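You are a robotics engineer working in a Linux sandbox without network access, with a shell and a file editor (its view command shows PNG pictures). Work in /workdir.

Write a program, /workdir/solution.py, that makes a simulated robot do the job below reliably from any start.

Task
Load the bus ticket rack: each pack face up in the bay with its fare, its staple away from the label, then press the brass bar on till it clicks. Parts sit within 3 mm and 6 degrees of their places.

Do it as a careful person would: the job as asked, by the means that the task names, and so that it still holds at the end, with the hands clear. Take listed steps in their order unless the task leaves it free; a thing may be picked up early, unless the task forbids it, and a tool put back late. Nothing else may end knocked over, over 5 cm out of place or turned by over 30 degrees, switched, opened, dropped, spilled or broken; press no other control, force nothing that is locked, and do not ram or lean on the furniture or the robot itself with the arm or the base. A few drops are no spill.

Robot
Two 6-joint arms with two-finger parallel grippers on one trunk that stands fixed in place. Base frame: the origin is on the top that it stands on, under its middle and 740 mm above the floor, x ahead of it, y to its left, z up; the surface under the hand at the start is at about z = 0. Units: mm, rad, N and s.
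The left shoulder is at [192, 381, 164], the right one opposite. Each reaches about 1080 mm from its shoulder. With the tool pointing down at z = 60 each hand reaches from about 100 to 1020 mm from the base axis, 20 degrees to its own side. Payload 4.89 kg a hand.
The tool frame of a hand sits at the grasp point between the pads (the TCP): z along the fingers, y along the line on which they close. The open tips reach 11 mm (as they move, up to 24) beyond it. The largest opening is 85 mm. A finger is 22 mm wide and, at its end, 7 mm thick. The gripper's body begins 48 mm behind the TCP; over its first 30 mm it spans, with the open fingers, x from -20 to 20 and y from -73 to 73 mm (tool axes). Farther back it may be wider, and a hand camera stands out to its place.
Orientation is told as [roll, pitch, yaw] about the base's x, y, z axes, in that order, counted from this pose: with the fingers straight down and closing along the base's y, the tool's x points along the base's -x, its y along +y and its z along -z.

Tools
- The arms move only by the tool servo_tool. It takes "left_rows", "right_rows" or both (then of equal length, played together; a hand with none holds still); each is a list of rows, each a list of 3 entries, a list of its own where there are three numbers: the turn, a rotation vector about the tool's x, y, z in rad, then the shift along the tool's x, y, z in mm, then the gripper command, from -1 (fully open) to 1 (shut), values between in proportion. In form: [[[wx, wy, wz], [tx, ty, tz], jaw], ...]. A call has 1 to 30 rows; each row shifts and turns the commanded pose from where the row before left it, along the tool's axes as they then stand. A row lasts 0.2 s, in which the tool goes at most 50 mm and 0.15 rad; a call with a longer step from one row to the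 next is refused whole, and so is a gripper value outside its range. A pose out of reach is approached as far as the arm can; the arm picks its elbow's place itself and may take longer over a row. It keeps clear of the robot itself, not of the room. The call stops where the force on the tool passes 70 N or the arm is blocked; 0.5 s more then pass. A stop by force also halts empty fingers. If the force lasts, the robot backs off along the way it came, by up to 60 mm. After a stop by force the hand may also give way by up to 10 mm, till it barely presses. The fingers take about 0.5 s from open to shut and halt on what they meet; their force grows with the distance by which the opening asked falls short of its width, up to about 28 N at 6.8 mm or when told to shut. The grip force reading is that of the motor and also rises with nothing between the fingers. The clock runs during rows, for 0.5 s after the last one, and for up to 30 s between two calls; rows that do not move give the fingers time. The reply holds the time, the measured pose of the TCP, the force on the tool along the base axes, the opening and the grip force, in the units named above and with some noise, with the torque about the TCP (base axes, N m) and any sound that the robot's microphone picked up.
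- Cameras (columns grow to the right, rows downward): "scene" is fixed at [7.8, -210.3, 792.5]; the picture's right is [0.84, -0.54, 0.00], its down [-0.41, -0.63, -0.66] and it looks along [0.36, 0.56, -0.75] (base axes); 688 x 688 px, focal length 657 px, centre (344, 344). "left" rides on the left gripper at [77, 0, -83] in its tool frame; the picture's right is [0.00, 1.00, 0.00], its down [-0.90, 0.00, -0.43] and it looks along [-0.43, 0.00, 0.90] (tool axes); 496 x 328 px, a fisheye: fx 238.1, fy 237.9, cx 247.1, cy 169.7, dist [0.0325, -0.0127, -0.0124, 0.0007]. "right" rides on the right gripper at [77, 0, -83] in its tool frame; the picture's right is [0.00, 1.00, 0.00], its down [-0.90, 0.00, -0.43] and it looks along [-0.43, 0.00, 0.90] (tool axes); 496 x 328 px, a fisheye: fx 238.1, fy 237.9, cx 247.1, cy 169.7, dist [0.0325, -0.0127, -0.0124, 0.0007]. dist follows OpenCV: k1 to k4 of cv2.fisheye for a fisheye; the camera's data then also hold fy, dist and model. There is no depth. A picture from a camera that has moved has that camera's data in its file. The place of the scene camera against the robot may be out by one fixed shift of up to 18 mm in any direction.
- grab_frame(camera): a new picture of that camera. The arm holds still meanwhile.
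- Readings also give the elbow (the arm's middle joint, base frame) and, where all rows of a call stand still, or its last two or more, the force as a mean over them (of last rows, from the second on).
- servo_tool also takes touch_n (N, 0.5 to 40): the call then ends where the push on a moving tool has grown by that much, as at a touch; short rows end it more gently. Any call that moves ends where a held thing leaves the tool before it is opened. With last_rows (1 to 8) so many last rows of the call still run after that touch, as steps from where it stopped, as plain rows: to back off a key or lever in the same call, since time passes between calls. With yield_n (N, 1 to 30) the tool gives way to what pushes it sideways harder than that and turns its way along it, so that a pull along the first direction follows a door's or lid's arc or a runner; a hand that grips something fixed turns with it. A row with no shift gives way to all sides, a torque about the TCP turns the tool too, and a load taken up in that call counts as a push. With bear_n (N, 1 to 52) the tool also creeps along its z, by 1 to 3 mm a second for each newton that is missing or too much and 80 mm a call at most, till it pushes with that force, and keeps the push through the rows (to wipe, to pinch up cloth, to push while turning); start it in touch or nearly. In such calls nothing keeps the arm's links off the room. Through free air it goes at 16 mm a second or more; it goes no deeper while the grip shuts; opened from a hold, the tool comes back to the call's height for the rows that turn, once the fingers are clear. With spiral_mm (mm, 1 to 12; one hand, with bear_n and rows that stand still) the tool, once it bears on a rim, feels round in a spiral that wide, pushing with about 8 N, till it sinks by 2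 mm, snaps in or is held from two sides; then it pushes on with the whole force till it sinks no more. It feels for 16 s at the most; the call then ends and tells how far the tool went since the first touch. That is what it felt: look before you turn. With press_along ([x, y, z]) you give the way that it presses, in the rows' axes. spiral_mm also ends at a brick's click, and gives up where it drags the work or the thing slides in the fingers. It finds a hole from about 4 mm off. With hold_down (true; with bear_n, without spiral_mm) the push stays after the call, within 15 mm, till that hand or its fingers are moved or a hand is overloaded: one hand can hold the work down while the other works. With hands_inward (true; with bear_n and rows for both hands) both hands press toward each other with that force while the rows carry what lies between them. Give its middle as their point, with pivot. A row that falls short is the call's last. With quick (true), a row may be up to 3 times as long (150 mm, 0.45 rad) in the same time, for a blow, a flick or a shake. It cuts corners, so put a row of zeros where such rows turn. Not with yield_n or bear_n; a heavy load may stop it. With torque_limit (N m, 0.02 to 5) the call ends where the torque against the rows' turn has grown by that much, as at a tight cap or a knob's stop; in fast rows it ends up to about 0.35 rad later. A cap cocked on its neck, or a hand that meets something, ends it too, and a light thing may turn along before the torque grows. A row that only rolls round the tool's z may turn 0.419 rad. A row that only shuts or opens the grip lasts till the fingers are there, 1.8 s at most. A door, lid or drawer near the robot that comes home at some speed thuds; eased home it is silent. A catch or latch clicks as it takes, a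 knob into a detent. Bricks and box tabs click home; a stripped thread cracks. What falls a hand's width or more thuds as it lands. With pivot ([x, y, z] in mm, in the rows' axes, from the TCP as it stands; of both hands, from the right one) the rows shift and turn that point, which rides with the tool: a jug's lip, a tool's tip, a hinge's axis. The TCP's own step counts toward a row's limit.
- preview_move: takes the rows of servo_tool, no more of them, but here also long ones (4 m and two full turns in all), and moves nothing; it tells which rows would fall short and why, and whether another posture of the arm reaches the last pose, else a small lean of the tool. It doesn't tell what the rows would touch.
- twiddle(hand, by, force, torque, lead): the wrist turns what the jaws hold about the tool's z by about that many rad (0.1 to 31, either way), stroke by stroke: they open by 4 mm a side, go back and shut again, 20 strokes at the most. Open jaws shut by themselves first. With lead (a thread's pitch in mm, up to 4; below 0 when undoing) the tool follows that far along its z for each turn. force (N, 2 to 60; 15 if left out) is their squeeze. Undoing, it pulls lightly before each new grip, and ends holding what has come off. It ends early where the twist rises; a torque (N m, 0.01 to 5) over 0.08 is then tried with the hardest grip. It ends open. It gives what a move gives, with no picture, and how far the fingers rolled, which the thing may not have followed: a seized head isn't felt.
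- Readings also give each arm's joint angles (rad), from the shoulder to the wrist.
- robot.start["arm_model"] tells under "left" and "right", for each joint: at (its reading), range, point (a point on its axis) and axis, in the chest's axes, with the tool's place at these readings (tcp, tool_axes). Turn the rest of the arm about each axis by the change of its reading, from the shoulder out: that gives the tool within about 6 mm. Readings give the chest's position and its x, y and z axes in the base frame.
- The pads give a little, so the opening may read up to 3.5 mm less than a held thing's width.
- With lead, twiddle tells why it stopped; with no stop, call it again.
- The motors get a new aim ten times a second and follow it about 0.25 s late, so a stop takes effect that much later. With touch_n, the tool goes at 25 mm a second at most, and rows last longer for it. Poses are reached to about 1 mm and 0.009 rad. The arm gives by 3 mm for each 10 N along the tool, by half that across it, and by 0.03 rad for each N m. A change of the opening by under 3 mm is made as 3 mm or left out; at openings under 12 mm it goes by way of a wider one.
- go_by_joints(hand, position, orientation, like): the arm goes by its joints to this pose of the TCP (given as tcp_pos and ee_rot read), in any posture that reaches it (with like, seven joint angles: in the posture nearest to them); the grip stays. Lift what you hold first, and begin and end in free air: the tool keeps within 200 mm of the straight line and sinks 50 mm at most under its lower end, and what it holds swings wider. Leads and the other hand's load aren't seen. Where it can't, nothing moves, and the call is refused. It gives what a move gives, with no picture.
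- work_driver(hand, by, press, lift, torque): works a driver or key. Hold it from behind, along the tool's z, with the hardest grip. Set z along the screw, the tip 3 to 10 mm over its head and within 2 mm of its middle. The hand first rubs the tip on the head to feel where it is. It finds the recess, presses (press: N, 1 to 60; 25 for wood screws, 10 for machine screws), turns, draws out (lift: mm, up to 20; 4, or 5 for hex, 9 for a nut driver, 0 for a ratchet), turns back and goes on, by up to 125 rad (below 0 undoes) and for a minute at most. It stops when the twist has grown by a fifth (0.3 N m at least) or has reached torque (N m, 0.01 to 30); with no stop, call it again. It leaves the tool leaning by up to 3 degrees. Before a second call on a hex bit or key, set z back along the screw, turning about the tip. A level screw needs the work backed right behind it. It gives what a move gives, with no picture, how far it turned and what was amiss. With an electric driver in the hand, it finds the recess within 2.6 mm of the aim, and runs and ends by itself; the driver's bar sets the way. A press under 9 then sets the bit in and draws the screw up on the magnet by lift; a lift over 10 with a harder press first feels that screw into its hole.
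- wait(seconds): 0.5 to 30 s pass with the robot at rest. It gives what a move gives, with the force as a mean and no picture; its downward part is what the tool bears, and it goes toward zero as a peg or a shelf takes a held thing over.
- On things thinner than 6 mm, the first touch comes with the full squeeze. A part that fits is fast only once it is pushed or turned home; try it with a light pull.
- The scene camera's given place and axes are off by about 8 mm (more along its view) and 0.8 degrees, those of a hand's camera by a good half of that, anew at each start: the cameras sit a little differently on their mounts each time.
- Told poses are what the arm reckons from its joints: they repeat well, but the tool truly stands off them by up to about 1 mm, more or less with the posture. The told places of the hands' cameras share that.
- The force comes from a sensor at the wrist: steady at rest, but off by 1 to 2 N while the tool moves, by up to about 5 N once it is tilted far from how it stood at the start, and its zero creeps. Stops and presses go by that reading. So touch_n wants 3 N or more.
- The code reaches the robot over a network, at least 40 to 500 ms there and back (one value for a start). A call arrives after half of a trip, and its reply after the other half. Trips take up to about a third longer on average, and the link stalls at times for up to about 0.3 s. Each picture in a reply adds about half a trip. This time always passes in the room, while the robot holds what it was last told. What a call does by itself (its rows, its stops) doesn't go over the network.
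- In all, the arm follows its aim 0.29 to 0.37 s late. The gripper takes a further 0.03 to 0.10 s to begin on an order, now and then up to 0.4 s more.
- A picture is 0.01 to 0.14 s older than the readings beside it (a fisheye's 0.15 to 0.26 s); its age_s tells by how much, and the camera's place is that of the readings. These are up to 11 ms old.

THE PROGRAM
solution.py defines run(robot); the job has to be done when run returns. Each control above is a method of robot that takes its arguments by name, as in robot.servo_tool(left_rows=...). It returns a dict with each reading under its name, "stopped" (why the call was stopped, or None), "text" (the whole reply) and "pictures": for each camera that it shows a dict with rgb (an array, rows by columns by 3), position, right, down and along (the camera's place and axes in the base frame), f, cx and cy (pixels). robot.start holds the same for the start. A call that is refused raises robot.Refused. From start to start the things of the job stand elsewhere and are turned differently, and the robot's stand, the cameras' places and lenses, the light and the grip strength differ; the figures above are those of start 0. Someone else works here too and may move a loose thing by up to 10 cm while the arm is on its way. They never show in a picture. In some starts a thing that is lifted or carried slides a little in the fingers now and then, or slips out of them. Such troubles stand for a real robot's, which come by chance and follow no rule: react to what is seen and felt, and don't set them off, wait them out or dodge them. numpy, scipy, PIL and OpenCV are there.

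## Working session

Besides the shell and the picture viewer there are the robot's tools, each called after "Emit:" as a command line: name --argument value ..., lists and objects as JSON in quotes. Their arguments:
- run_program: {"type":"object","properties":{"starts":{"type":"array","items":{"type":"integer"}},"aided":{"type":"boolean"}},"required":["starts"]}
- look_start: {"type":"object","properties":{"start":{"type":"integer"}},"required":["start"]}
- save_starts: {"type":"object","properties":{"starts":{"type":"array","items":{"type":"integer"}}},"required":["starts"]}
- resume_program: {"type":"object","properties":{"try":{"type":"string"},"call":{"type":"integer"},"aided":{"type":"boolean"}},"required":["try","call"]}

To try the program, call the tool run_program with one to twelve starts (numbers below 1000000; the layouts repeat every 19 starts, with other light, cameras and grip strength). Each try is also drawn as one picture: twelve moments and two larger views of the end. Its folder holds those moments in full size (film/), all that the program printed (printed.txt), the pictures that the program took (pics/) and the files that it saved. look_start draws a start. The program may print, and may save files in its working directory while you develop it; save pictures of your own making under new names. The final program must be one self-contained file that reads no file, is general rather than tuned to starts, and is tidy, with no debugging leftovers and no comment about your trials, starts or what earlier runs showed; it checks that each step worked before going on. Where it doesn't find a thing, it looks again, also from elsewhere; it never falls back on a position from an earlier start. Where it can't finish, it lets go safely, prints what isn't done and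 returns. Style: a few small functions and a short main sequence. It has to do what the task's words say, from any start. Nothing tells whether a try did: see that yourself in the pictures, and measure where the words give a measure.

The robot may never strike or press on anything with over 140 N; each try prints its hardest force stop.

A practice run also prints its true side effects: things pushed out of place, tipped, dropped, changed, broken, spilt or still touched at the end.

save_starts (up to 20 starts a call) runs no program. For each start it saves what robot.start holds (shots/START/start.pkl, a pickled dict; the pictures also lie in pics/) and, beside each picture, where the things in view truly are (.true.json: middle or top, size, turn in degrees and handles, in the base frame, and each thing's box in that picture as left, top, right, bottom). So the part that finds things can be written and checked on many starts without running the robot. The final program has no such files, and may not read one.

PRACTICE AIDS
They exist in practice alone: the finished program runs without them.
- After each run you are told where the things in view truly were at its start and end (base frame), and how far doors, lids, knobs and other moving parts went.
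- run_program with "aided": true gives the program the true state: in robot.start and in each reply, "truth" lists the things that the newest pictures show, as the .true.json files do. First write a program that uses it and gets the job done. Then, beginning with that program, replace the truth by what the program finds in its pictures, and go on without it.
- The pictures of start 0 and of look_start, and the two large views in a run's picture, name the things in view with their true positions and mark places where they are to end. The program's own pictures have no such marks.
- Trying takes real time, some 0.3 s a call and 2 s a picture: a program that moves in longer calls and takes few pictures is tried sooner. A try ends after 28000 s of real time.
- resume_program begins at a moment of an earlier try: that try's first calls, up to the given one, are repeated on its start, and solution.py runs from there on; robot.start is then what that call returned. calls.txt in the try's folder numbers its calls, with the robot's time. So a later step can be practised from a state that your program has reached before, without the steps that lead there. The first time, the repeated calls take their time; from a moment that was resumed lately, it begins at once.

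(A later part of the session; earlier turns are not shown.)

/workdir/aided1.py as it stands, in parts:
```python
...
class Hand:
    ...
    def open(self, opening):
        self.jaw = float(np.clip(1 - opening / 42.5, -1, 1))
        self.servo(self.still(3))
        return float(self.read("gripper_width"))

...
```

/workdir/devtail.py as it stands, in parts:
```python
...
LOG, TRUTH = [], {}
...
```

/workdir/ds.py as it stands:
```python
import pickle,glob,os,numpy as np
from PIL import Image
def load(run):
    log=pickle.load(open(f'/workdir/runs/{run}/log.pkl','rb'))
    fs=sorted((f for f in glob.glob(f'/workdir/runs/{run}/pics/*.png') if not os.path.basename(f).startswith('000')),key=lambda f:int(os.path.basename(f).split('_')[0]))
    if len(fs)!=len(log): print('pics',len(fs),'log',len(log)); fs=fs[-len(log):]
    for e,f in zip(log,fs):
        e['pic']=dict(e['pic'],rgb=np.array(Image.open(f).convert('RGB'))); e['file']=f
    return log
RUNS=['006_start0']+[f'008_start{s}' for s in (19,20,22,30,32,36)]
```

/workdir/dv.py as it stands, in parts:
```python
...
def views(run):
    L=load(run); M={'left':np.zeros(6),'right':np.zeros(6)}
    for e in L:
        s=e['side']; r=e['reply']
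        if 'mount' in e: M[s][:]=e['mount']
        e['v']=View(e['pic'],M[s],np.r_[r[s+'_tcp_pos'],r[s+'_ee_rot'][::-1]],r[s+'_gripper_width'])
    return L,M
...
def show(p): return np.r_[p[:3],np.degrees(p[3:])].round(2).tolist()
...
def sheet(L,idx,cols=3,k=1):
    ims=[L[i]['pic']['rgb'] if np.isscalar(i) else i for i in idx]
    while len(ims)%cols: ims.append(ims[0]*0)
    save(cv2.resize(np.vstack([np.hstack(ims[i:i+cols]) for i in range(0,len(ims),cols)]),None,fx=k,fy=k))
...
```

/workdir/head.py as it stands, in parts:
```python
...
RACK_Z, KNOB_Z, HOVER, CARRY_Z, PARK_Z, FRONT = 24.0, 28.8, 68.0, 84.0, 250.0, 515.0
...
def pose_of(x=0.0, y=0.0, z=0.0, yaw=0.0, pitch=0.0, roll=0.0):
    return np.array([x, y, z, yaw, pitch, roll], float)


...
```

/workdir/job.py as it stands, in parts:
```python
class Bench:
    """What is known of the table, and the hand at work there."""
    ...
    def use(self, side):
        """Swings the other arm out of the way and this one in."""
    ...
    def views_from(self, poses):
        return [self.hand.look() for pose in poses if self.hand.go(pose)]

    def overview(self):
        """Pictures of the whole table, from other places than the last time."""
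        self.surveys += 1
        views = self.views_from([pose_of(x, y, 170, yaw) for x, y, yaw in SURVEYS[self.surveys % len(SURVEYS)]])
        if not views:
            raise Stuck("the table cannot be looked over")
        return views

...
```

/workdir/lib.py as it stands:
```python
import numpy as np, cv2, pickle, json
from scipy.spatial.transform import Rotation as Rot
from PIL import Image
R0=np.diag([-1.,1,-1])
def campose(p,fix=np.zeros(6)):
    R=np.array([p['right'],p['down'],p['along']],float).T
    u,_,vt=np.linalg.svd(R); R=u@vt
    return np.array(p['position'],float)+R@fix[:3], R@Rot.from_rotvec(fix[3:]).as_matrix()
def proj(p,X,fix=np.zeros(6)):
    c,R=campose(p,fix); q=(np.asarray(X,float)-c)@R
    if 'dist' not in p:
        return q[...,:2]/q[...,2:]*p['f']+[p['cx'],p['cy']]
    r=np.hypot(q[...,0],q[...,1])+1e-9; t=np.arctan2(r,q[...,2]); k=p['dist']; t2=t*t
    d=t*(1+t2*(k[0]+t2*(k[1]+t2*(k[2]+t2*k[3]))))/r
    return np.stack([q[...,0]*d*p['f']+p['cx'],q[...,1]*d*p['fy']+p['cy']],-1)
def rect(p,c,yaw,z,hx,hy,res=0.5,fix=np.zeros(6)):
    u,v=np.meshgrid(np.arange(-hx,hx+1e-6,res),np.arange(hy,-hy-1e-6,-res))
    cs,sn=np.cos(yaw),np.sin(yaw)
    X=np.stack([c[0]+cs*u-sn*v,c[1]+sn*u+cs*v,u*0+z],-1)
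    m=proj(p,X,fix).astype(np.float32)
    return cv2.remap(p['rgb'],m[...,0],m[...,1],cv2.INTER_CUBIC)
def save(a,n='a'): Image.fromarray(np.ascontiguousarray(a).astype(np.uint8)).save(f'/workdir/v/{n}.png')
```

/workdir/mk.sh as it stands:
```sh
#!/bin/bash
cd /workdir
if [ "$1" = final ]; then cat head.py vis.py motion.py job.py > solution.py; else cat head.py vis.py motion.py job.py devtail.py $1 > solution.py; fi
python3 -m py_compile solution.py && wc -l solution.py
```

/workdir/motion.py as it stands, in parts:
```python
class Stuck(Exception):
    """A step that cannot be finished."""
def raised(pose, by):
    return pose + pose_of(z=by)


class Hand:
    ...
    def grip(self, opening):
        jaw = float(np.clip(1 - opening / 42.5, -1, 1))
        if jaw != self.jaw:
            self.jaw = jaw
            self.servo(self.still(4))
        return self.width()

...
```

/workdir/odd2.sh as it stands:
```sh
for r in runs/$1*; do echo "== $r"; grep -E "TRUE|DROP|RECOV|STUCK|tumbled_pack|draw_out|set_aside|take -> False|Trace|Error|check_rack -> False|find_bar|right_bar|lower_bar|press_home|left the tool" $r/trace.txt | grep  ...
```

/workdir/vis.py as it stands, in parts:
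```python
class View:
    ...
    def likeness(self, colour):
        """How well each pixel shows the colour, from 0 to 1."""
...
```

```bash
cd /workdir && for r in 68 71; do echo == $r; grep -v "no route" runs/016_start$r/trace.txt | grep -nE "search cream|flat_pack cream" | head -5; grep -v "no route" runs/016_start$r/trace.txt | grep -B14 Traceback | cut -c1-170; done
```

```text
== 68
25:48 search cream -> [(90.0 410.0 12.0 -11.2),0.57]
26:48 flat_pack cream -> [(68.2 413.1 7.0 -178.5),0.17]
257  take -> True
266   look 23 (360.2 187.0 83.8 1.0 -0.2 -0.2)
266   held_pack -> (1.0 -0.4 -21.6 -180.0)
266    fit_edges -> [(367.8 162.9 24.0 -178.8),0.80]
266   check_rack -> True
269   servo {'touch_n': 6} (358.4 188.0 56.2 1.0 -0.1 -0.1) [-0.1, 0.2, 0.7] 32.0 
272   servo {'touch_n': 4} (358.5 188.1 48.3 1.1 -0.3 0.0) [-0.1, -0.2, 1.6] 32.0 touch
274  insert orange -> None
275  look 24 (358.4 187.9 83.5 1.1 -0.3 0.0)
275   fit_edges -> [(367.9 163.0 24.0 -178.8),0.82]
275  check_rack -> True
275  in_bay orange -> True
275 load_pack orange -> None
292   plan_grasp -> None
294 Traceback (most recent call last):
== 71
25:54 search cream -> [(58.0 430.0 12.0 -11.2),0.56]
26:54 flat_pack cream -> [(42.4 433.1 7.0 158.7),0.15]
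220  take -> True
224   look 20 (384.4 205.5 83.9 0.0 -0.1 0.1)
224   held_pack -> (-0.1 -0.3 -22.1 0.0)
224    fit_edges -> [(376.3 230.0 24.0 -0.1),0.76]
224   check_rack -> True
228   servo {'touch_n': 6} (384.2 205.2 56.3 0.0 -0.1 0.1) [0.3, 0.7, 0.2] 32.0 
231   servo {'touch_n': 4} (384.3 205.0 48.5 0.1) [0.7, 0.4, 1.3] 32.0 touch
233  insert orange -> None
235  look 21 (384.0 205.0 84.5 0.0 -0.1 0.1)
235   fit_edges -> [(376.5 229.9 24.0 -0.0),0.73]
235  check_rack -> True
235  in_bay orange -> True
235 load_pack orange -> None
259   plan_grasp -> None
262 Traceback (most recent call last):
```

```bash
cd /workdir && bash odd2.sh 016_start57 170 | cut -c1-170 | head -80;  bash odd2.sh 016_start61 170
```

```text
== runs/016_start57
181 draw_out -> (151.6 256.7 7.0 -11.9)
352 find_bar -> (469.6 239.2 2.4 1.2 0.0 0.3)
352 TRUE 38 [468.0, 239.0, 11.0] -89.0 0 EST [469.6 239.2 10.9] 0 RACK [[373.0, 225.0, 23.0]]
372 DROP bar (25.0 9.6 56.8 -1.8)
390 find_bar -> (488.3 238.6 1.5 3.8 0.0 0.1)
390 TRUE 44 [487.0, 238.0, 11.0] -86.0 0 EST [488.3 238.6 10. ] 0 RACK [[373.0, 225.0, 23.0]]
410 DROP bar (4.0 7.2 56.8 1.0)
432 find_bar -> (411.4 234.6 37.7 -177.9 74.1 179.2)
432 TRUE 48 [416.0, 234.0, 37.0] -87.0 122 EST [419.5 235. 35.4] 106 RACK [[373.0, 225.0, 23.0]]
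456 set_aside -> (183.1 150.2 7.9 179.8 45.9 0.2)
456 right_bar -> (183.1 150.2 7.9 179.8 45.9 0.2)
501 find_bar -> (186.0 149.9 7.1 169.0 -88.5 -169.6)
501 TRUE 52 [178.0, 150.0, 9.0] 90.0 79 EST [177.5 149.9 6.9] 91 RACK [[373.0, 225.0, 23.0]]
526 set_aside -> (183.3 150.0 4.8 0.4 -31.4 -0.2)
526 right_bar -> (183.3 150.0 4.8 0.4 -31.4 -0.2)
537 find_bar -> (183.5 150.0 2.4 0.3 0.0 0.1)
537 TRUE 55 [185.0, 150.0, 11.0] 90.0 0 EST [183.5 150. 10.9] 0 RACK [[373.0, 225.0, 23.0]]
558 DROP bar (-6.0 -1.9 56.8 -0.4)
580 find_bar -> (384.5 225.7 40.7 -177.0 -63.5 179.9)
580 TRUE 59 [378.0, 225.0, 37.0] 93.0 122 EST [376.9 225.3 36.9] 116 RACK [[373.0, 225.0, 23.0]]
606 set_aside -> (183.8 149.6 10.4 -0.1 -56.5 0.0)
606 right_bar -> (183.8 149.6 10.4 -0.1 -56.5 0.0)
632 find_bar -> (179.9 149.2 6.4 3.7 -89.3 -3.9)
632 TRUE 63 [171.0, 150.0, 9.0] 90.0 79 EST [171.4 149.2 6.5] 89 RACK [[373.0, 225.0, 23.0]]
657 set_aside -> (183.0 149.3 4.7 -0.1 -29.5 -0.0)
657 right_bar -> (183.0 149.3 4.7 -0.1 -29.5 -0.0)
668 find_bar -> (184.5 149.4 2.5 -0.3 0.0 -0.0)
668 TRUE 66 [185.0, 149.0, 11.0] 90.0 0 EST [184.5 149.4 11. ] 0 RACK [[373.0, 225.0, 23.0]]
688 DROP bar (30.0 6.5 56.8 2.3)
694 find_bar -> (443.8 236.9 2.4 0.4 0.0 0.1)
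694 TRUE 69 [445.0, 237.0, 11.0] 90.0 0 EST [443.8 236.9 10.9] 0 RACK [[372.0, 225.0, 23.0]]
713 DROP bar (4.0 -2.2 56.8 1.4)
748 find_bar -> (500.9 231.5 8.4 2.2 75.6 0.8)
764 take -> False
764 right_bar -> (520.9 231.9 84.0 1.5 -0.2 0.0)
789 find_bar -> (500.6 231.5 8.0 2.2 74.5 1.0)
806 take -> False
806 right_bar -> (520.2 232.7 84.0 1.1 0.1 0.0)
832 find_bar -> (500.9 231.3 7.4 1.5 74.0 0.3)
863 set_aside -> (233.7 149.7 11.4 179.8 51.2 0.1)
863 right_bar -> (233.7 149.7 11.4 179.8 51.2 0.1)
878 find_bar -> (236.5 149.4 2.1 -0.5 0.0 0.1)
903 lower_bar -> True
906 press_home -> True
934 find_bar -> (393.0 225.4 37.5 3.3 11.7 0.3)
969 check_rack -> False
991 check_rack -> False
1027 check_rack -> False
1055 check_rack -> False
1073 check_rack -> False
1073 lower_bar -> False
1103 find_bar -> (229.9 -0.8 56.9 -77.0 3.3 -7.5)
1149 check_rack -> False
1170 lower_bar -> False
1197 find_bar -> (191.0 -37.1 72.5 37.9 -76.7 -127.2)
1213 right_bar -> (191.6 -16.5 92.3 -89.8)
1250 find_bar -> (296.0 -31.6 37.2 -84.1 11.5 0.1)
1271 check_rack -> False
1284 lower_bar -> True
1286 press_home -> True
1315 find_bar -> (309.6 -37.7 37.2 -82.0 15.0 0.1)
1356 check_rack -> False
1369 servo {} (264.2 212.4 171.9 -89.9 -0.1 0.1) [0.1, 0.7, 0.9] 0.0 DROPPED
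1377 check_rack -> False
1377 lower_bar -> False
1401 find_bar -> (242.7 152.3 37.8 -83.2 28.4 -0.4)
1416 servo {} (244.3 139.0 84.7 -83.0 0.0 -0.2) [0.2, 1.1, -0.3] 0.0 DROPPED
1416 lower_bar -> False
1441 find_bar -> (242.4 157.9 37.3 -83.4 -2.1 -0.0)
1468 servo {} (240.1 170.1 173.5 89.8 0.0 -0.1) [0.3, 0.9, 1.0] 0.0 DROPPED
1478 check_rack -> False
1478 lower_bar -> False
1502 find_bar -> (246.3 191.0 38.0 72.1 4.9 0.1)
1520 press_home -> False
1524 STUCK the bar is not pressed on
== runs/016_start61
101 servo {} (384.2 215.3 84.1 4.1 0.1 0.1) [0.1, -0.2, -0.2] 0.0 DROPPED
394 find_bar -> (514.5 290.3 2.7 -1.2 0.0 0.2)
394 TRUE 36 [514.0, 290.0, 11.0] -91.0 0 EST [514.5 290.2 11.2] 0 RACK [[379.0, 189.0, 23.0]]
418 DROP bar (34.0 6.2 56.8 0.9)
446 find_bar -> (436.4 199.4 10.5 2.1 80.5 -1.5)
446 TRUE 40 [446.0, 200.0, 9.0] -86.0 79 EST [444.7 200. 11.9] 80 RACK [[379.0, 189.0, 23.0]]
466 servo {} (456.2 200.6 84.0 3.7 0.0 0.1) [0.4, 0.2, 0.2] 0.0 DROPPED
466 right_bar -> (456.2 200.6 84.0 3.7)
497 find_bar -> (440.1 200.1 3.2 4.0 0.9 0.0)
497 TRUE 44 [441.0, 199.0, 11.0] -86.0 0 EST [440.2 200.1 11.7] 1 RACK [[379.0, 189.0, 23.0]]
523 DROP bar (0.0 -5.1 56.8 -2.1)
552 find_bar -> (387.6 185.1 42.3 -1.4 -0.9 2.5)
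552 TRUE 48 [387.0, 185.0, 50.0] -91.0 2 EST [387.5 184.7 50.8] 3 RACK [[379.0, 189.0, 23.0]]
577 DROP bar (30.0 -3.1 56.8 0.7)
605 find_bar -> (437.1 191.6 10.0 2.4 83.3 -1.4)
605 TRUE 52 [447.0, 192.0, 9.0] -86.0 79 EST [445.6 192.2 11. ] 83 RACK [[378.0, 189.0, 23.0]]
641 set_aside -> (234.5 149.7 9.0 179.6 60.6 -0.3)
641 right_bar -> (234.5 149.7 9.0 179.6 60.6 -0.3)
662 find_bar -> (238.6 149.8 2.4 -0.2 0.0 0.1)
662 TRUE 55 [238.0, 150.0, 11.0] 90.0 0 EST [238.6 149.8 10.9] 0 RACK [[378.0, 189.0, 23.0]]
687 DROP bar (-6.0 4.3 56.8 2.1)
714 find_bar -> (395.1 195.5 43.2 6.5 -7.4 -2.1)
714 TRUE 59 [394.0, 196.0, 51.0] 96.0 6 EST [393.9 195.6 51.7] 8 RACK [[378.0, 189.0, 23.0]]
739 DROP bar (-6.0 1.6 56.8 0.1)
767 find_bar -> (401.4 189.1 39.3 4.0 9.9 0.5)
767 TRUE 63 [400.0, 190.0, 47.0] 94.0 0 EST [402.8 189.1 47.7] 10 RACK [[378.0, 189.0, 23.0]]
792 DROP bar (0.0 6.9 56.8 0.7)
820 find_bar -> (384.7 191.1 43.0 -174.5 -75.9 178.8)
820 TRUE 67 [375.0, 190.0, 40.0] 94.0 100 EST [376.5 190.5 40.9] 104 RACK [[379.0, 188.0, 23.0]]
853 set_aside -> (183.2 150.3 6.7 -0.5 -43.7 0.2)
853 right_bar -> (183.2 150.3 6.7 -0.5 -43.7 0.2)
888 find_bar -> (182.3 150.8 1.8 -0.2 0.0 -0.2)
919 lower_bar -> True
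922 press_home -> True
958 find_bar -> (399.5 190.5 36.8 3.9 2.7 0.4)
```

```bash
cd /workdir && awk '$1>=885 && $1<=972' runs/016_start57/trace.txt | cut -c1-190; echo; awk '$1>=915' runs/016_start61/trace.txt | cut -c1-190; cat > t12.py <<'E'
from dv import *
A,_=views('016_start68'); B,_=views('016_start71')
print([ (e['tag'],show(e['v'].tool)) for e in A[:4]])
ims=[e['pic']['rgb'] for e in A[:3]]+[np.dstack([e['v'].likeness('cream')*255]*3).astype(np.uint8) for e in A[:3]]
ims+=[e['pic']['rgb'] for e in B[:3]]+[np.dstack([e['v'].likeness('cream')*255]*3).astype(np.uint8) for e in B[:3]]
ims=[]
for L in (A,B):
    ims+=[e['pic']['rgb'] for e in L[1:4]]+[np.dstack([e['v'].likeness('cream')*255]*3).astype(np.uint8) for e in L[1:4]]
sheet(None,ims,3)
E
python3 t12.py
```

```text
889   servo {'touch_n': 6} (236.3 149.3 31.4 -0.7 -0.1 -0.1) [-0.3, 0.4, 0.4] 36.4 
892  take -> True
894   look 87 (394.8 226.7 94.5 3.0 0.0 0.3)
894   search brass -> [(396.0 232.0 65.7 2.2),0.73]
894   fit_edges -> [(394.3 226.9 66.4 3.0 0.0 0.3),0.58]
894    fit_edges -> [(371.2 224.9 24.0 3.2),0.89]
894   check_rack -> True
898   servo {'touch_n': 6} (393.4 226.3 79.1 3.5 0.2 -0.1) [0.2, 1.1, -1.4] 17.8 
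902   servo {'touch_n': 4} (393.1 225.6 67.4 2.9 0.0 0.2) [0.3, 0.9, -1.0] 17.8 touch
903   servo {'bear_n': 10} (393.2 225.7 67.2 2.9 0.0 0.2) [-1.6, -1.7, 7.1] 17.8 
903  lower_bar -> True
906   servo {'bear_n': 32} (393.1 225.7 63.8 2.9 -0.1 0.1) [-7.1, -10.3, 28.4] 17.8  heard: snap
906  press_home -> True
914   look 88 (398.6 136.2 102.6 3.4 0.0 0.1)
916   look 89 (388.0 315.4 101.8 2.9 0.0 -0.2)
918   look 90 (433.4 227.6 167.4 2.9 0.0 -0.1)
918   search brass -> [(404.0 248.0 5.0 0.9),0.35]
918   search brass -> [(402.0 242.0 15.0 2.2),0.49]
918   search brass -> [(398.0 236.0 25.0 3.6),0.65]
918   search brass -> [(396.0 226.0 35.0 3.6),0.77]
918   search brass -> [(392.0 224.0 45.0 3.6),0.74]
918   fit_edges -> [(392.6 225.9 37.3 3.2 0.0 0.1),0.74]
918   fit_edges -> [(392.6 225.9 37.3 3.2 0.0 0.1),0.75]
918   fit_edges -> [(392.6 225.9 37.3 3.2 0.0 0.1),0.74]
934   look 91 (353.1 224.0 117.8 -176.8 0.1 0.0)
934   tumbled_bar -> (393.0 225.4 37.5 3.3 11.7 0.3)
934  find_bar -> (393.0 225.4 37.5 3.3 11.7 0.3)
947   servo {'touch_n': 6} (399.1 225.6 65.2 3.6 0.1 0.1) [0.0, 1.1, 0.5] 36.4 
950  take -> True
951   look 92 (392.8 225.9 92.8 3.1 -0.3 -0.2)
951   search brass -> [(392.0 226.0 64.6 3.6),0.69]
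951   fit_edges -> [(387.7 225.6 63.9 3.6 -0.3 -0.2),0.44]
951    fit_edges -> [(372.1 220.2 24.0 3.9),0.13]
951    fit_edges -> [(374.9 237.5 24.0 3.6),0.21]
954    look 93 (393.0 225.9 190.0 3.1 -0.3 -0.2)
954    search wood -> [(416.0 288.0 24.0 3.5),0.38]
954    fit_edges -> [(417.6 253.2 24.0 3.7),0.17]
954    fit_edges -> [(417.6 257.2 24.0 -175.5),0.28]
954    fit_edges -> [(422.4 283.0 24.0 0.8),0.20]
954    fit_edges -> [(414.1 282.5 24.0 -176.4),0.30]
954    fit_edges -> [(415.7 280.5 24.0 3.7),0.26]
954    fit_edges -> [(415.4 282.5 24.0 -175.8),0.30]
954    fit_edges -> [(414.2 304.6 24.0 3.7),0.15]
954    fit_edges -> [(412.0 318.9 24.0 -176.5),0.24]
954    fit_edges -> [(423.2 319.5 24.0 3.7),0.30]
954    fit_edges -> [(411.7 321.9 24.0 -176.4),0.26]
959    look 94 (260.5 19.9 170.1 0.3 0.4 0.0)
961    look 95 (259.9 230.4 169.2 -0.1)
961    no route (420.0 420.0 170.0 0.0)
964    look 96 (421.1 220.3 169.8 -0.1)
966    look 97 (420.0 19.8 170.2 -0.2)
966    search wood -> [(444.0 86.0 24.0 -0.4),0.34]
969    look 98 (443.7 85.7 163.9 -0.1)
969    fit_edges -> [(443.2 55.1 24.0 0.5),0.29]
969    fit_edges -> [(454.2 40.3 24.0 181.4),0.23]
969    fit_edges -> [(444.3 75.1 24.0 -0.2),0.17]
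969    fit_edges -> [(453.3 70.7 24.0 181.2),0.24]
969    fit_edges -> [(444.3 91.5 24.0 -0.2),0.17]
969    fit_edges -> [(453.5 72.0 24.0 181.3),0.29]
969    fit_edges -> [(444.1 114.6 24.0 -0.1),0.23]
969    fit_edges -> [(453.2 103.3 24.0 181.2),0.16]
969    fit_edges -> [(444.1 114.7 24.0 -0.1),0.21]
969    fit_edges -> [(452.9 120.4 24.0 181.3),0.20]
969   check_rack -> False
971   look 99 (465.0 55.5 94.0 0.5)
971   search brass -> [(464.0 58.0 65.8 0.9),0.62]
971   fit_edges -> [(462.0 55.6 65.6 1.1),0.49]
971    fit_edges -> [(443.7 51.0 24.0 0.2),0.03]
971    fit_edges -> [(449.8 45.1 24.0 1.2),0.20]

918   servo {'touch_n': 4} (398.7 190.5 66.7 3.8) [-1.0, 0.1, -2.3] 18.1 touch
919   servo {'bear_n': 10} (398.8 190.6 66.3 3.9) [-3.2, -3.3, 8.0] 18.1 
919  lower_bar -> True
922   servo {'bear_n': 32} (398.9 190.5 63.6 3.8 -0.1 0.0) [-7.2, -9.2, 31.1] 18.1  heard: snap
922  press_home -> True
933   look 71 (404.6 101.2 102.0 3.8 -0.1 0.1)
937   look 72 (391.8 280.2 102.1 3.8)
940   look 73 (438.5 193.1 166.7 3.8)
940   search brass -> [(410.0 212.0 5.0 2.2),0.34]
940   search brass -> [(408.0 206.0 15.0 3.6),0.48]
940   search brass -> [(404.0 200.0 25.0 3.6),0.65]
940   search brass -> [(402.0 192.0 35.0 3.6),0.77]
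940   search brass -> [(398.0 190.0 45.0 3.6),0.74]
940   fit_edges -> [(398.7 191.1 36.6 3.9 0.0 -0.2),0.69]
940   fit_edges -> [(398.7 191.1 36.5 3.9 0.0 -0.2),0.69]
940   fit_edges -> [(398.7 191.1 36.6 3.9 0.0 -0.2),0.69]
958   look 74 (359.4 188.0 117.7 -176.1)
958   tumbled_bar -> (399.5 190.5 36.8 3.9 2.7 0.4)
958  find_bar -> (399.5 190.5 36.8 3.9 2.7 0.4)
958 fit_bar -> None
[('', [300.5, -19.8, 169.3, 89.9, 0.0, 0.0]), ('', [299.6, 129.5, 170.0, 89.9, 0.0, 0.0]), ('', [309.5, 279.8, 170.2, 89.9, 0.0, 0.0]), ('', [330.0, 410.2, 170.0, 89.9, 0.0, 0.0])]
```

View /workdir/v/a.png

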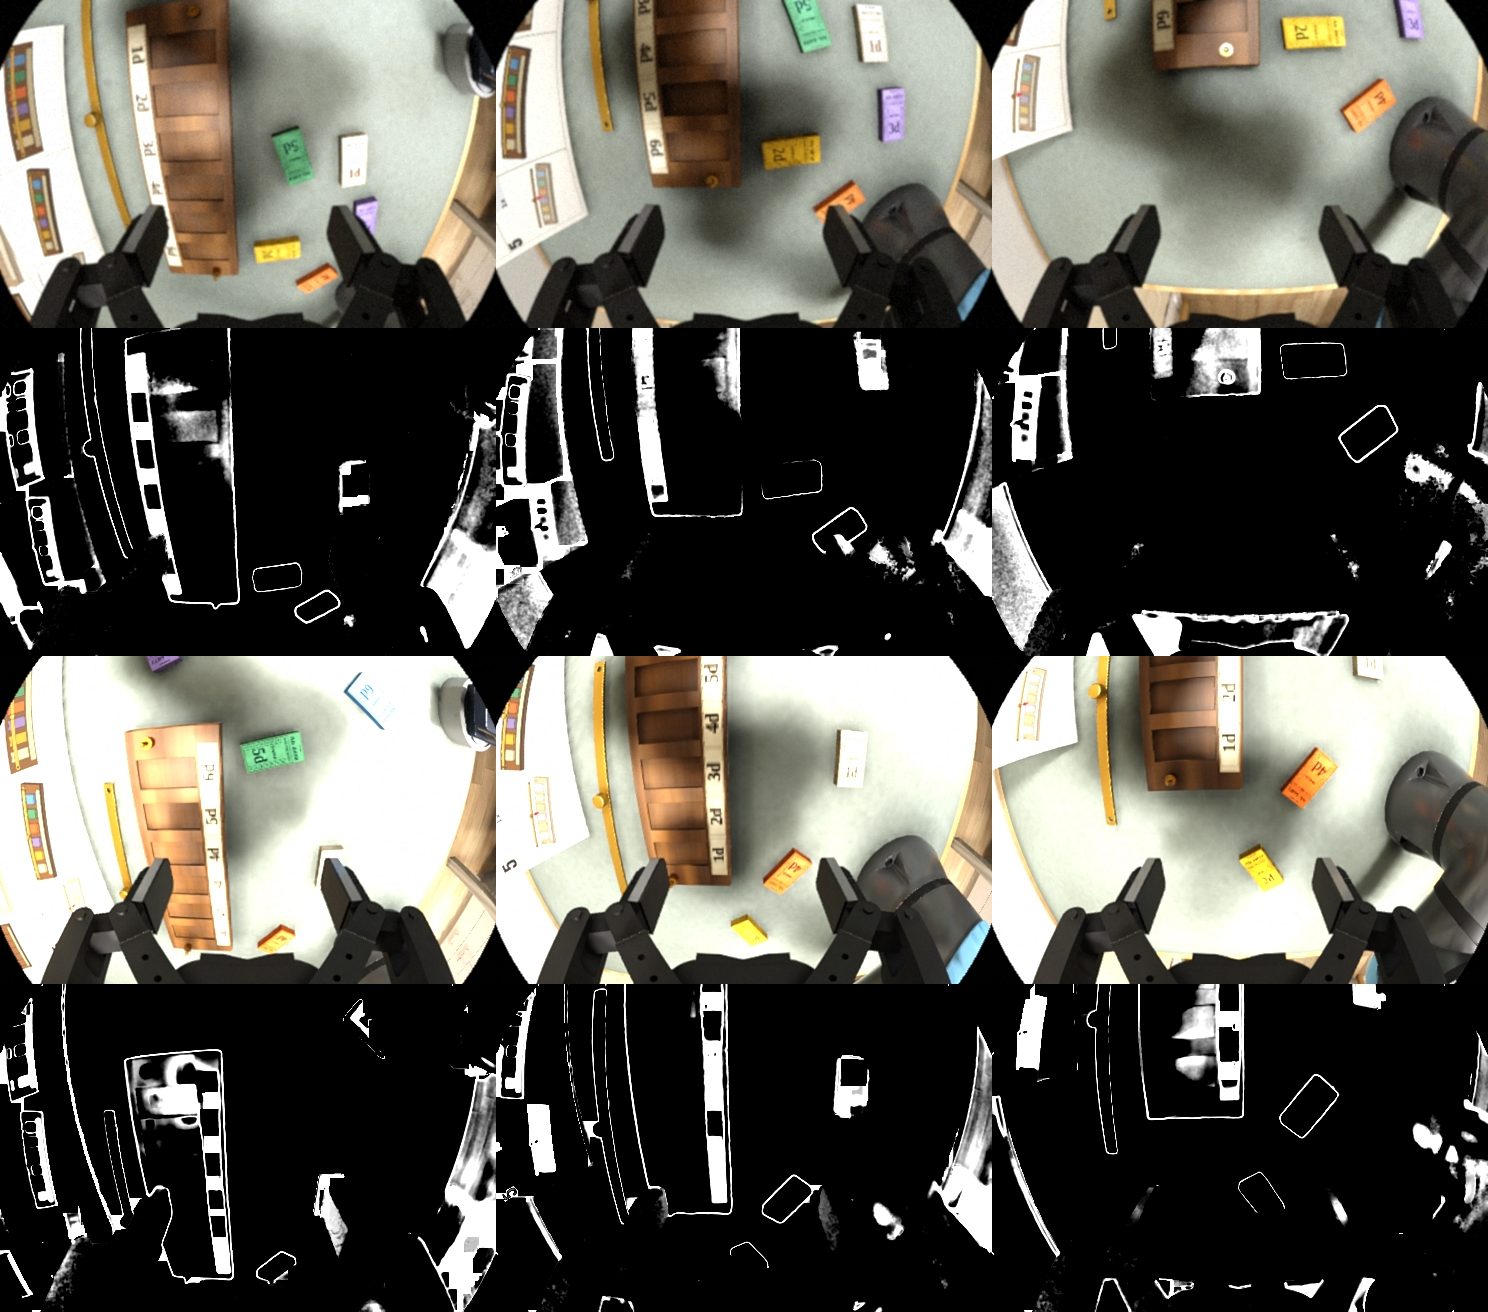

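Emit:
save_starts --starts '[100,101,102,103,104,105,106,107,108,109,110,111,112,113,114,115,116,117,118,119]'

```text
shots/100: start.pkl, pics/000_scene.true.json, pics/000_right.true.json, pics/000_left.true.json
shots/101: start.pkl, pics/000_scene.true.json, pics/000_right.true.json, pics/000_left.true.json
shots/102: start.pkl, pics/000_scene.true.json, pics/000_right.true.json, pics/000_left.true.json
shots/103: start.pkl, pics/000_scene.true.json, pics/000_right.true.json, pics/000_left.true.json
shots/104: start.pkl, pics/000_scene.true.json, pics/000_right.true.json, pics/000_left.true.json
shots/105: start.pkl, pics/000_scene.true.json, pics/000_right.true.json, pics/000_left.true.json
shots/106: start.pkl, pics/000_scene.true.json, pics/000_right.true.json, pics/000_left.true.json
shots/107: start.pkl, pics/000_scene.true.json, pics/000_right.true.json, pics/000_left.true.json
shots/108: start.pkl, pics/000_scene.true.json, pics/000_right.true.json, pics/000_left.true.json
shots/109: start.pkl, pics/000_scene.true.json, pics/000_right.true.json, pics/000_left.true.json
shots/110: start.pkl, pics/000_scene.true.json, pics/000_right.true.json, pics/000_left.true.json
shots/111: start.pkl, pics/000_scene.true.json, pics/000_right.true.json, pics/000_left.true.json
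shots/112: start.pkl, pics/000_scene.true.json, pics/000_right.true.json, pics/000_left.true.json
shots/113: start.pkl, pics/000_scene.true.json, pics/000_right.true.json, pics/000_left.true.json
shots/114: start.pkl, pics/000_scene.true.json, pics/000_right.true.json, pics/000_left.true.json
shots/115: start.pkl, pics/000_scene.true.json, pics/000_right.true.json, pics/000_left.true.json
shots/116: start.pkl, pics/000_scene.true.json, pics/000_right.true.json, pics/000_left.true.json
shots/117: start.pkl, pics/000_scene.true.json, pics/000_right.true.json, pics/000_left.true.json
shots/118: start.pkl, pics/000_scene.true.json, pics/000_right.true.json, pics/000_left.true.json
shots/119: start.pkl, pics/000_scene.true.json, pics/000_right.true.json, pics/000_left.true.json
```

```bash
cd /workdir
cat runs/01[2-6]*/trace.txt | grep -o "heard.*" | sort | uniq -c | sort -rn | head
```

```text
     17 heard: snap
      1 heard: thud
      1 heard: pop, thud
```

Emit:
save_starts --starts '[120,121,122,123,124,125,126,127,128,129,130,131,132,133,134,135,136,137,138,139]'

```text
shots/120: start.pkl, pics/000_scene.true.json, pics/000_right.true.json, pics/000_left.true.json
shots/121: start.pkl, pics/000_scene.true.json, pics/000_right.true.json, pics/000_left.true.json
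shots/122: start.pkl, pics/000_scene.true.json, pics/000_right.true.json, pics/000_left.true.json
shots/123: start.pkl, pics/000_scene.true.json, pics/000_right.true.json, pics/000_left.true.json
shots/124: start.pkl, pics/000_scene.true.json, pics/000_right.true.json, pics/000_left.true.json
shots/125: start.pkl, pics/000_scene.true.json, pics/000_right.true.json, pics/000_left.true.json
shots/126: start.pkl, pics/000_scene.true.json, pics/000_right.true.json, pics/000_left.true.json
shots/127: start.pkl, pics/000_scene.true.json, pics/000_right.true.json, pics/000_left.true.json
shots/128: start.pkl, pics/000_scene.true.json, pics/000_right.true.json, pics/000_left.true.json
shots/129: start.pkl, pics/000_scene.true.json, pics/000_right.true.json, pics/000_left.true.json
shots/130: start.pkl, pics/000_scene.true.json, pics/000_right.true.json, pics/000_left.true.json
shots/131: start.pkl, pics/000_scene.true.json, pics/000_right.true.json, pics/000_left.true.json
shots/132: start.pkl, pics/000_scene.true.json, pics/000_right.true.json, pics/000_left.true.json
shots/133: start.pkl, pics/000_scene.true.json, pics/000_right.true.json, pics/000_left.true.json
shots/134: start.pkl, pics/000_scene.true.json, pics/000_right.true.json, pics/000_left.true.json
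shots/135: start.pkl, pics/000_scene.true.json, pics/000_right.true.json, pics/000_left.true.json
shots/136: start.pkl, pics/000_scene.true.json, pics/000_right.true.json, pics/000_left.true.json
shots/137: start.pkl, pics/000_scene.true.json, pics/000_right.true.json, pics/000_left.true.json
shots/138: start.pkl, pics/000_scene.true.json, pics/000_right.true.json, pics/000_left.true.json
shots/139: start.pkl, pics/000_scene.true.json, pics/000_right.true.json, pics/000_left.true.json
```

Emit:
save_starts --starts '[140,141,142,143,144,145,146,147,148,149,150,151,152,153,154,155,156,157,68,71]'

```text
shots/140: start.pkl, pics/000_scene.true.json, pics/000_right.true.json, pics/000_left.true.json
shots/141: start.pkl, pics/000_scene.true.json, pics/000_right.true.json, pics/000_left.true.json
shots/142: start.pkl, pics/000_scene.true.json, pics/000_right.true.json, pics/000_left.true.json
shots/143: start.pkl, pics/000_scene.true.json, pics/000_right.true.json, pics/000_left.true.json
shots/144: start.pkl, pics/000_scene.true.json, pics/000_right.true.json, pics/000_left.true.json
shots/145: start.pkl, pics/000_scene.true.json, pics/000_right.true.json, pics/000_left.true.json
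shots/146: start.pkl, pics/000_scene.true.json, pics/000_right.true.json, pics/000_left.true.json
shots/147: start.pkl, pics/000_scene.true.json, pics/000_right.true.json, pics/000_left.true.json
shots/148: start.pkl, pics/000_scene.true.json, pics/000_right.true.json, pics/000_left.true.json
shots/149: start.pkl, pics/000_scene.true.json, pics/000_right.true.json, pics/000_left.true.json
shots/150: start.pkl, pics/000_scene.true.json, pics/000_right.true.json, pics/000_left.true.json
shots/151: start.pkl, pics/000_scene.true.json, pics/000_right.true.json, pics/000_left.true.json
shots/152: start.pkl, pics/000_scene.true.json, pics/000_right.true.json, pics/000_left.true.json
shots/153: start.pkl, pics/000_scene.true.json, pics/000_right.true.json, pics/000_left.true.json
shots/154: start.pkl, pics/000_scene.true.json, pics/000_right.true.json, pics/000_left.true.json
shots/155: start.pkl, pics/000_scene.true.json, pics/000_right.true.json, pics/000_left.true.json
shots/156: start.pkl, pics/000_scene.true.json, pics/000_right.true.json, pics/000_left.true.json
shots/157: start.pkl, pics/000_scene.true.json, pics/000_right.true.json, pics/000_left.true.json
shots/68: start.pkl, pics/000_scene.true.json, pics/000_right.true.json, pics/000_left.true.json
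shots/71: start.pkl, pics/000_scene.true.json, pics/000_right.true.json, pics/000_left.true.json
```

```bash
cd /workdir && cat > t18.py <<'E'
import pickle,numpy as np,cv2,os
from lib import save
R=[]
for s in sorted(int(x) for x in os.listdir('shots')):
    P=pickle.load(open(f'shots/{s}/start.pkl','rb'))['pictures']
    im=P['right']['rgb'].astype(np.float32); il=P['left']['rgb'].astype(np.float32)
    c=im[20:190,90:400]; m=np.median(c.reshape(-1,3),0)
    n=np.median(np.abs(c[...,1]-cv2.GaussianBlur(c[...,1],(0,0),1.0)))
    sat=(c.min(2)>245).mean()
    R.append((s,m,n,sat,P['right']['rgb'],np.median(il[20:190,90:400].reshape(-1,3),0)))
R.sort(key=lambda r:r[1].mean())
for r in R[:8]+R[-12:]: print(r[0],r[1],round(r[2],2),round(r[3],2),r[5])
print('noise',[(r[0],round(float(r[2]),1)) for r in sorted(R,key=lambda r:-r[2])[:6]])
k=lambda r:np.log(r[1][0]/r[1][2]); S=sorted(R,key=k); print('cast',[(r[0],round(float(k(r)),2)) for r in S[:5]+S[-5:]])
k=lambda r:np.log(r[1][1]**2/r[1][2]/r[1][0]); S=sorted(R,key=k); print('green',[(r[0],round(float(k(r)),2)) for r in S[:4]+S[-4:]])
ims=[]
for r in R[:8]+R[-12:]:
    im=r[4].copy(); cv2.putText(im,str(r[0]),(5,320),0,1.2,(255,0,0),3); ims.append(cv2.resize(im,None,fx=.6,fy=.6,interpolation=cv2.INTER_AREA))
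save(np.vstack([np.hstack(ims[i:i+5]) for i in range(0,20,5)]))
E
python3 t18.py
```

```text
145 [121. 120. 106.] 1.52 0.0 [141. 138. 116.]
133 [137. 122.  98.] 0.91 0.0 [136. 131. 111.]
148 [136. 122.  99.] 0.91 0.0 [148. 144. 121.]
106 [137. 120. 101.] 0.7 0.0 [152. 132.  99.]
136 [130. 125. 108.] 1.0 0.0 [191. 170. 135.]
153 [137. 125. 103.] 1.02 0.0 [192. 148. 108.]
127 [140. 130. 105.] 0.83 0.0 [176. 170. 143.]
139 [134. 130. 112.] 0.92 0.0 [139. 137. 122.]
8 [188. 175. 148.] 0.8 0.03 [196. 179. 147.]
123 [182. 176. 153.] 0.91 0.03 [164. 162. 137.]
117 [188. 175. 155.] 0.97 0.06 [190. 178. 150.]
101 [183. 183. 160.] 0.99 0.05 [158. 161. 142.]
131 [201. 178. 149.] 0.66 0.05 [178. 172. 150.]
68 [195. 185. 163.] 1.61 0.06 [162. 161. 138.]
112 [189. 187. 168.] 1.22 0.05 [174. 177. 160.]
11 [194. 194. 172.] 0.96 0.1 [186. 176. 153.]
129 [222. 188. 152.] 1.62 0.04 [184. 192. 171.]
113 [200. 192. 173.] 0.91 0.09 [168. 163. 147.]
142 [206. 193. 167.] 0.95 0.04 [152. 151. 134.]
71 [254. 254. 236.] 0.58 0.44 [151. 151. 130.]
noise [(147, 1.9), (132, 1.7), (130, 1.7), (129, 1.6), (68, 1.6), (120, 1.6)]
cast [(71, 0.07), (14, 0.08), (120, 0.09), (124, 0.1), (1, 0.11), (155, 0.37), (103, 0.38), (129, 0.38), (110, 0.4), (146, 0.4)]
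green [(12, 0.03), (106, 0.04), (129, 0.05), (147, 0.05), (157, 0.15), (10, 0.15), (104, 0.15), (143, 0.16)]
```

View /workdir/v/a.png

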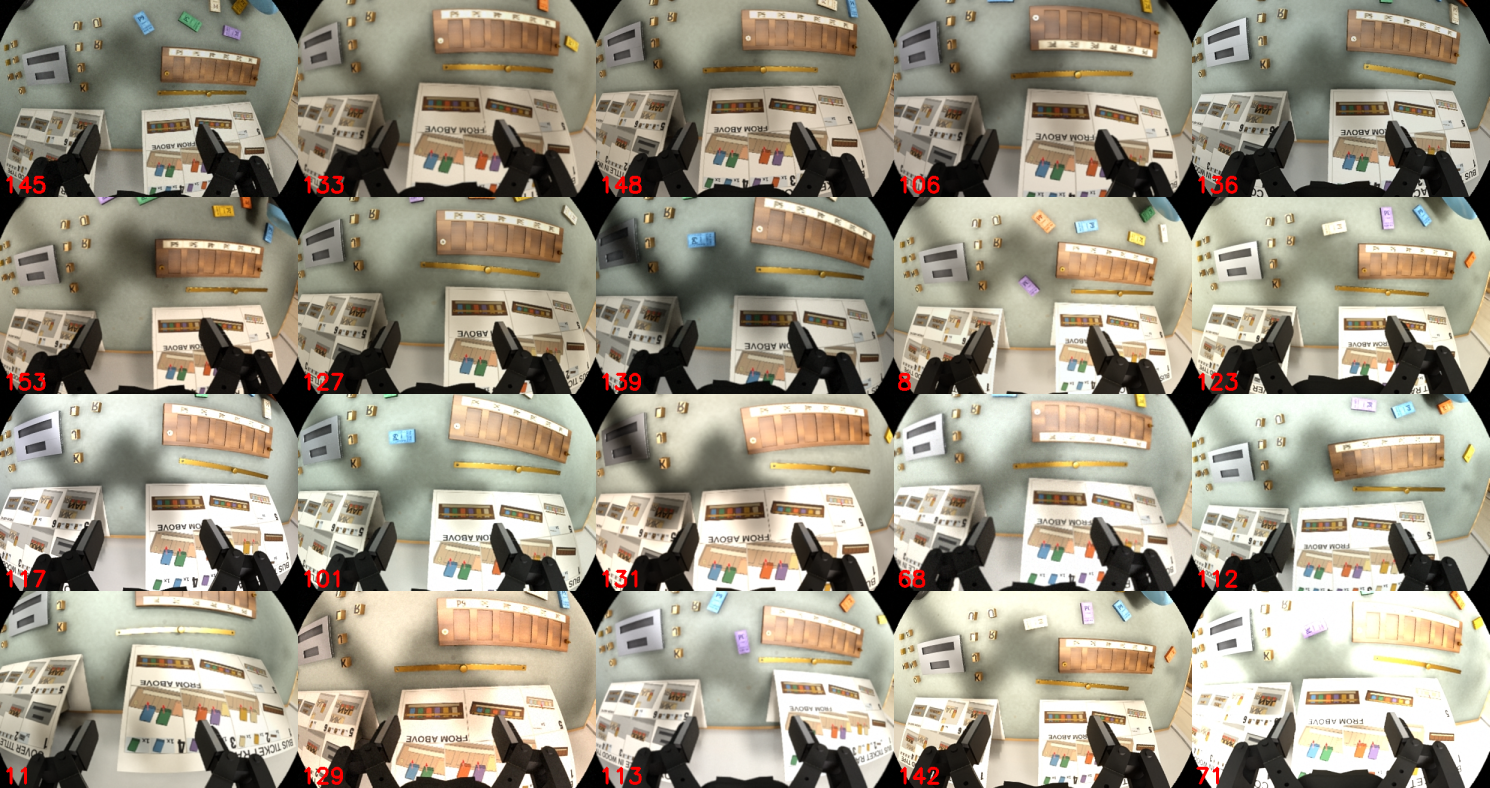

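```bash
cd /workdir && cat > x_data.py <<'E'
def experiment(robot):
    bench = Bench(robot)
    hand = bench.use("right")
    STACK.append('survey')
    for k in range(3): bench.overview()
    STACK.pop()
    for colour in ('cream', 'blue', 'yellow'):
        t = TRUTH[colour + ' ticket pack']; pack = pose_of(*t['centre'], np.radians(t['yaw'] + 90))
        hand.grip(46)
        STACK.append('hover ' + colour)
        bench.views_from([raised(pack, 21 + HOVER) + pose_of(yaw=y) for y in (0, np.pi)[:1 + (colour == 'cream')]])
        STACK.pop()
E
./mk.sh x_data.py
```

```text
991 solution.py
```

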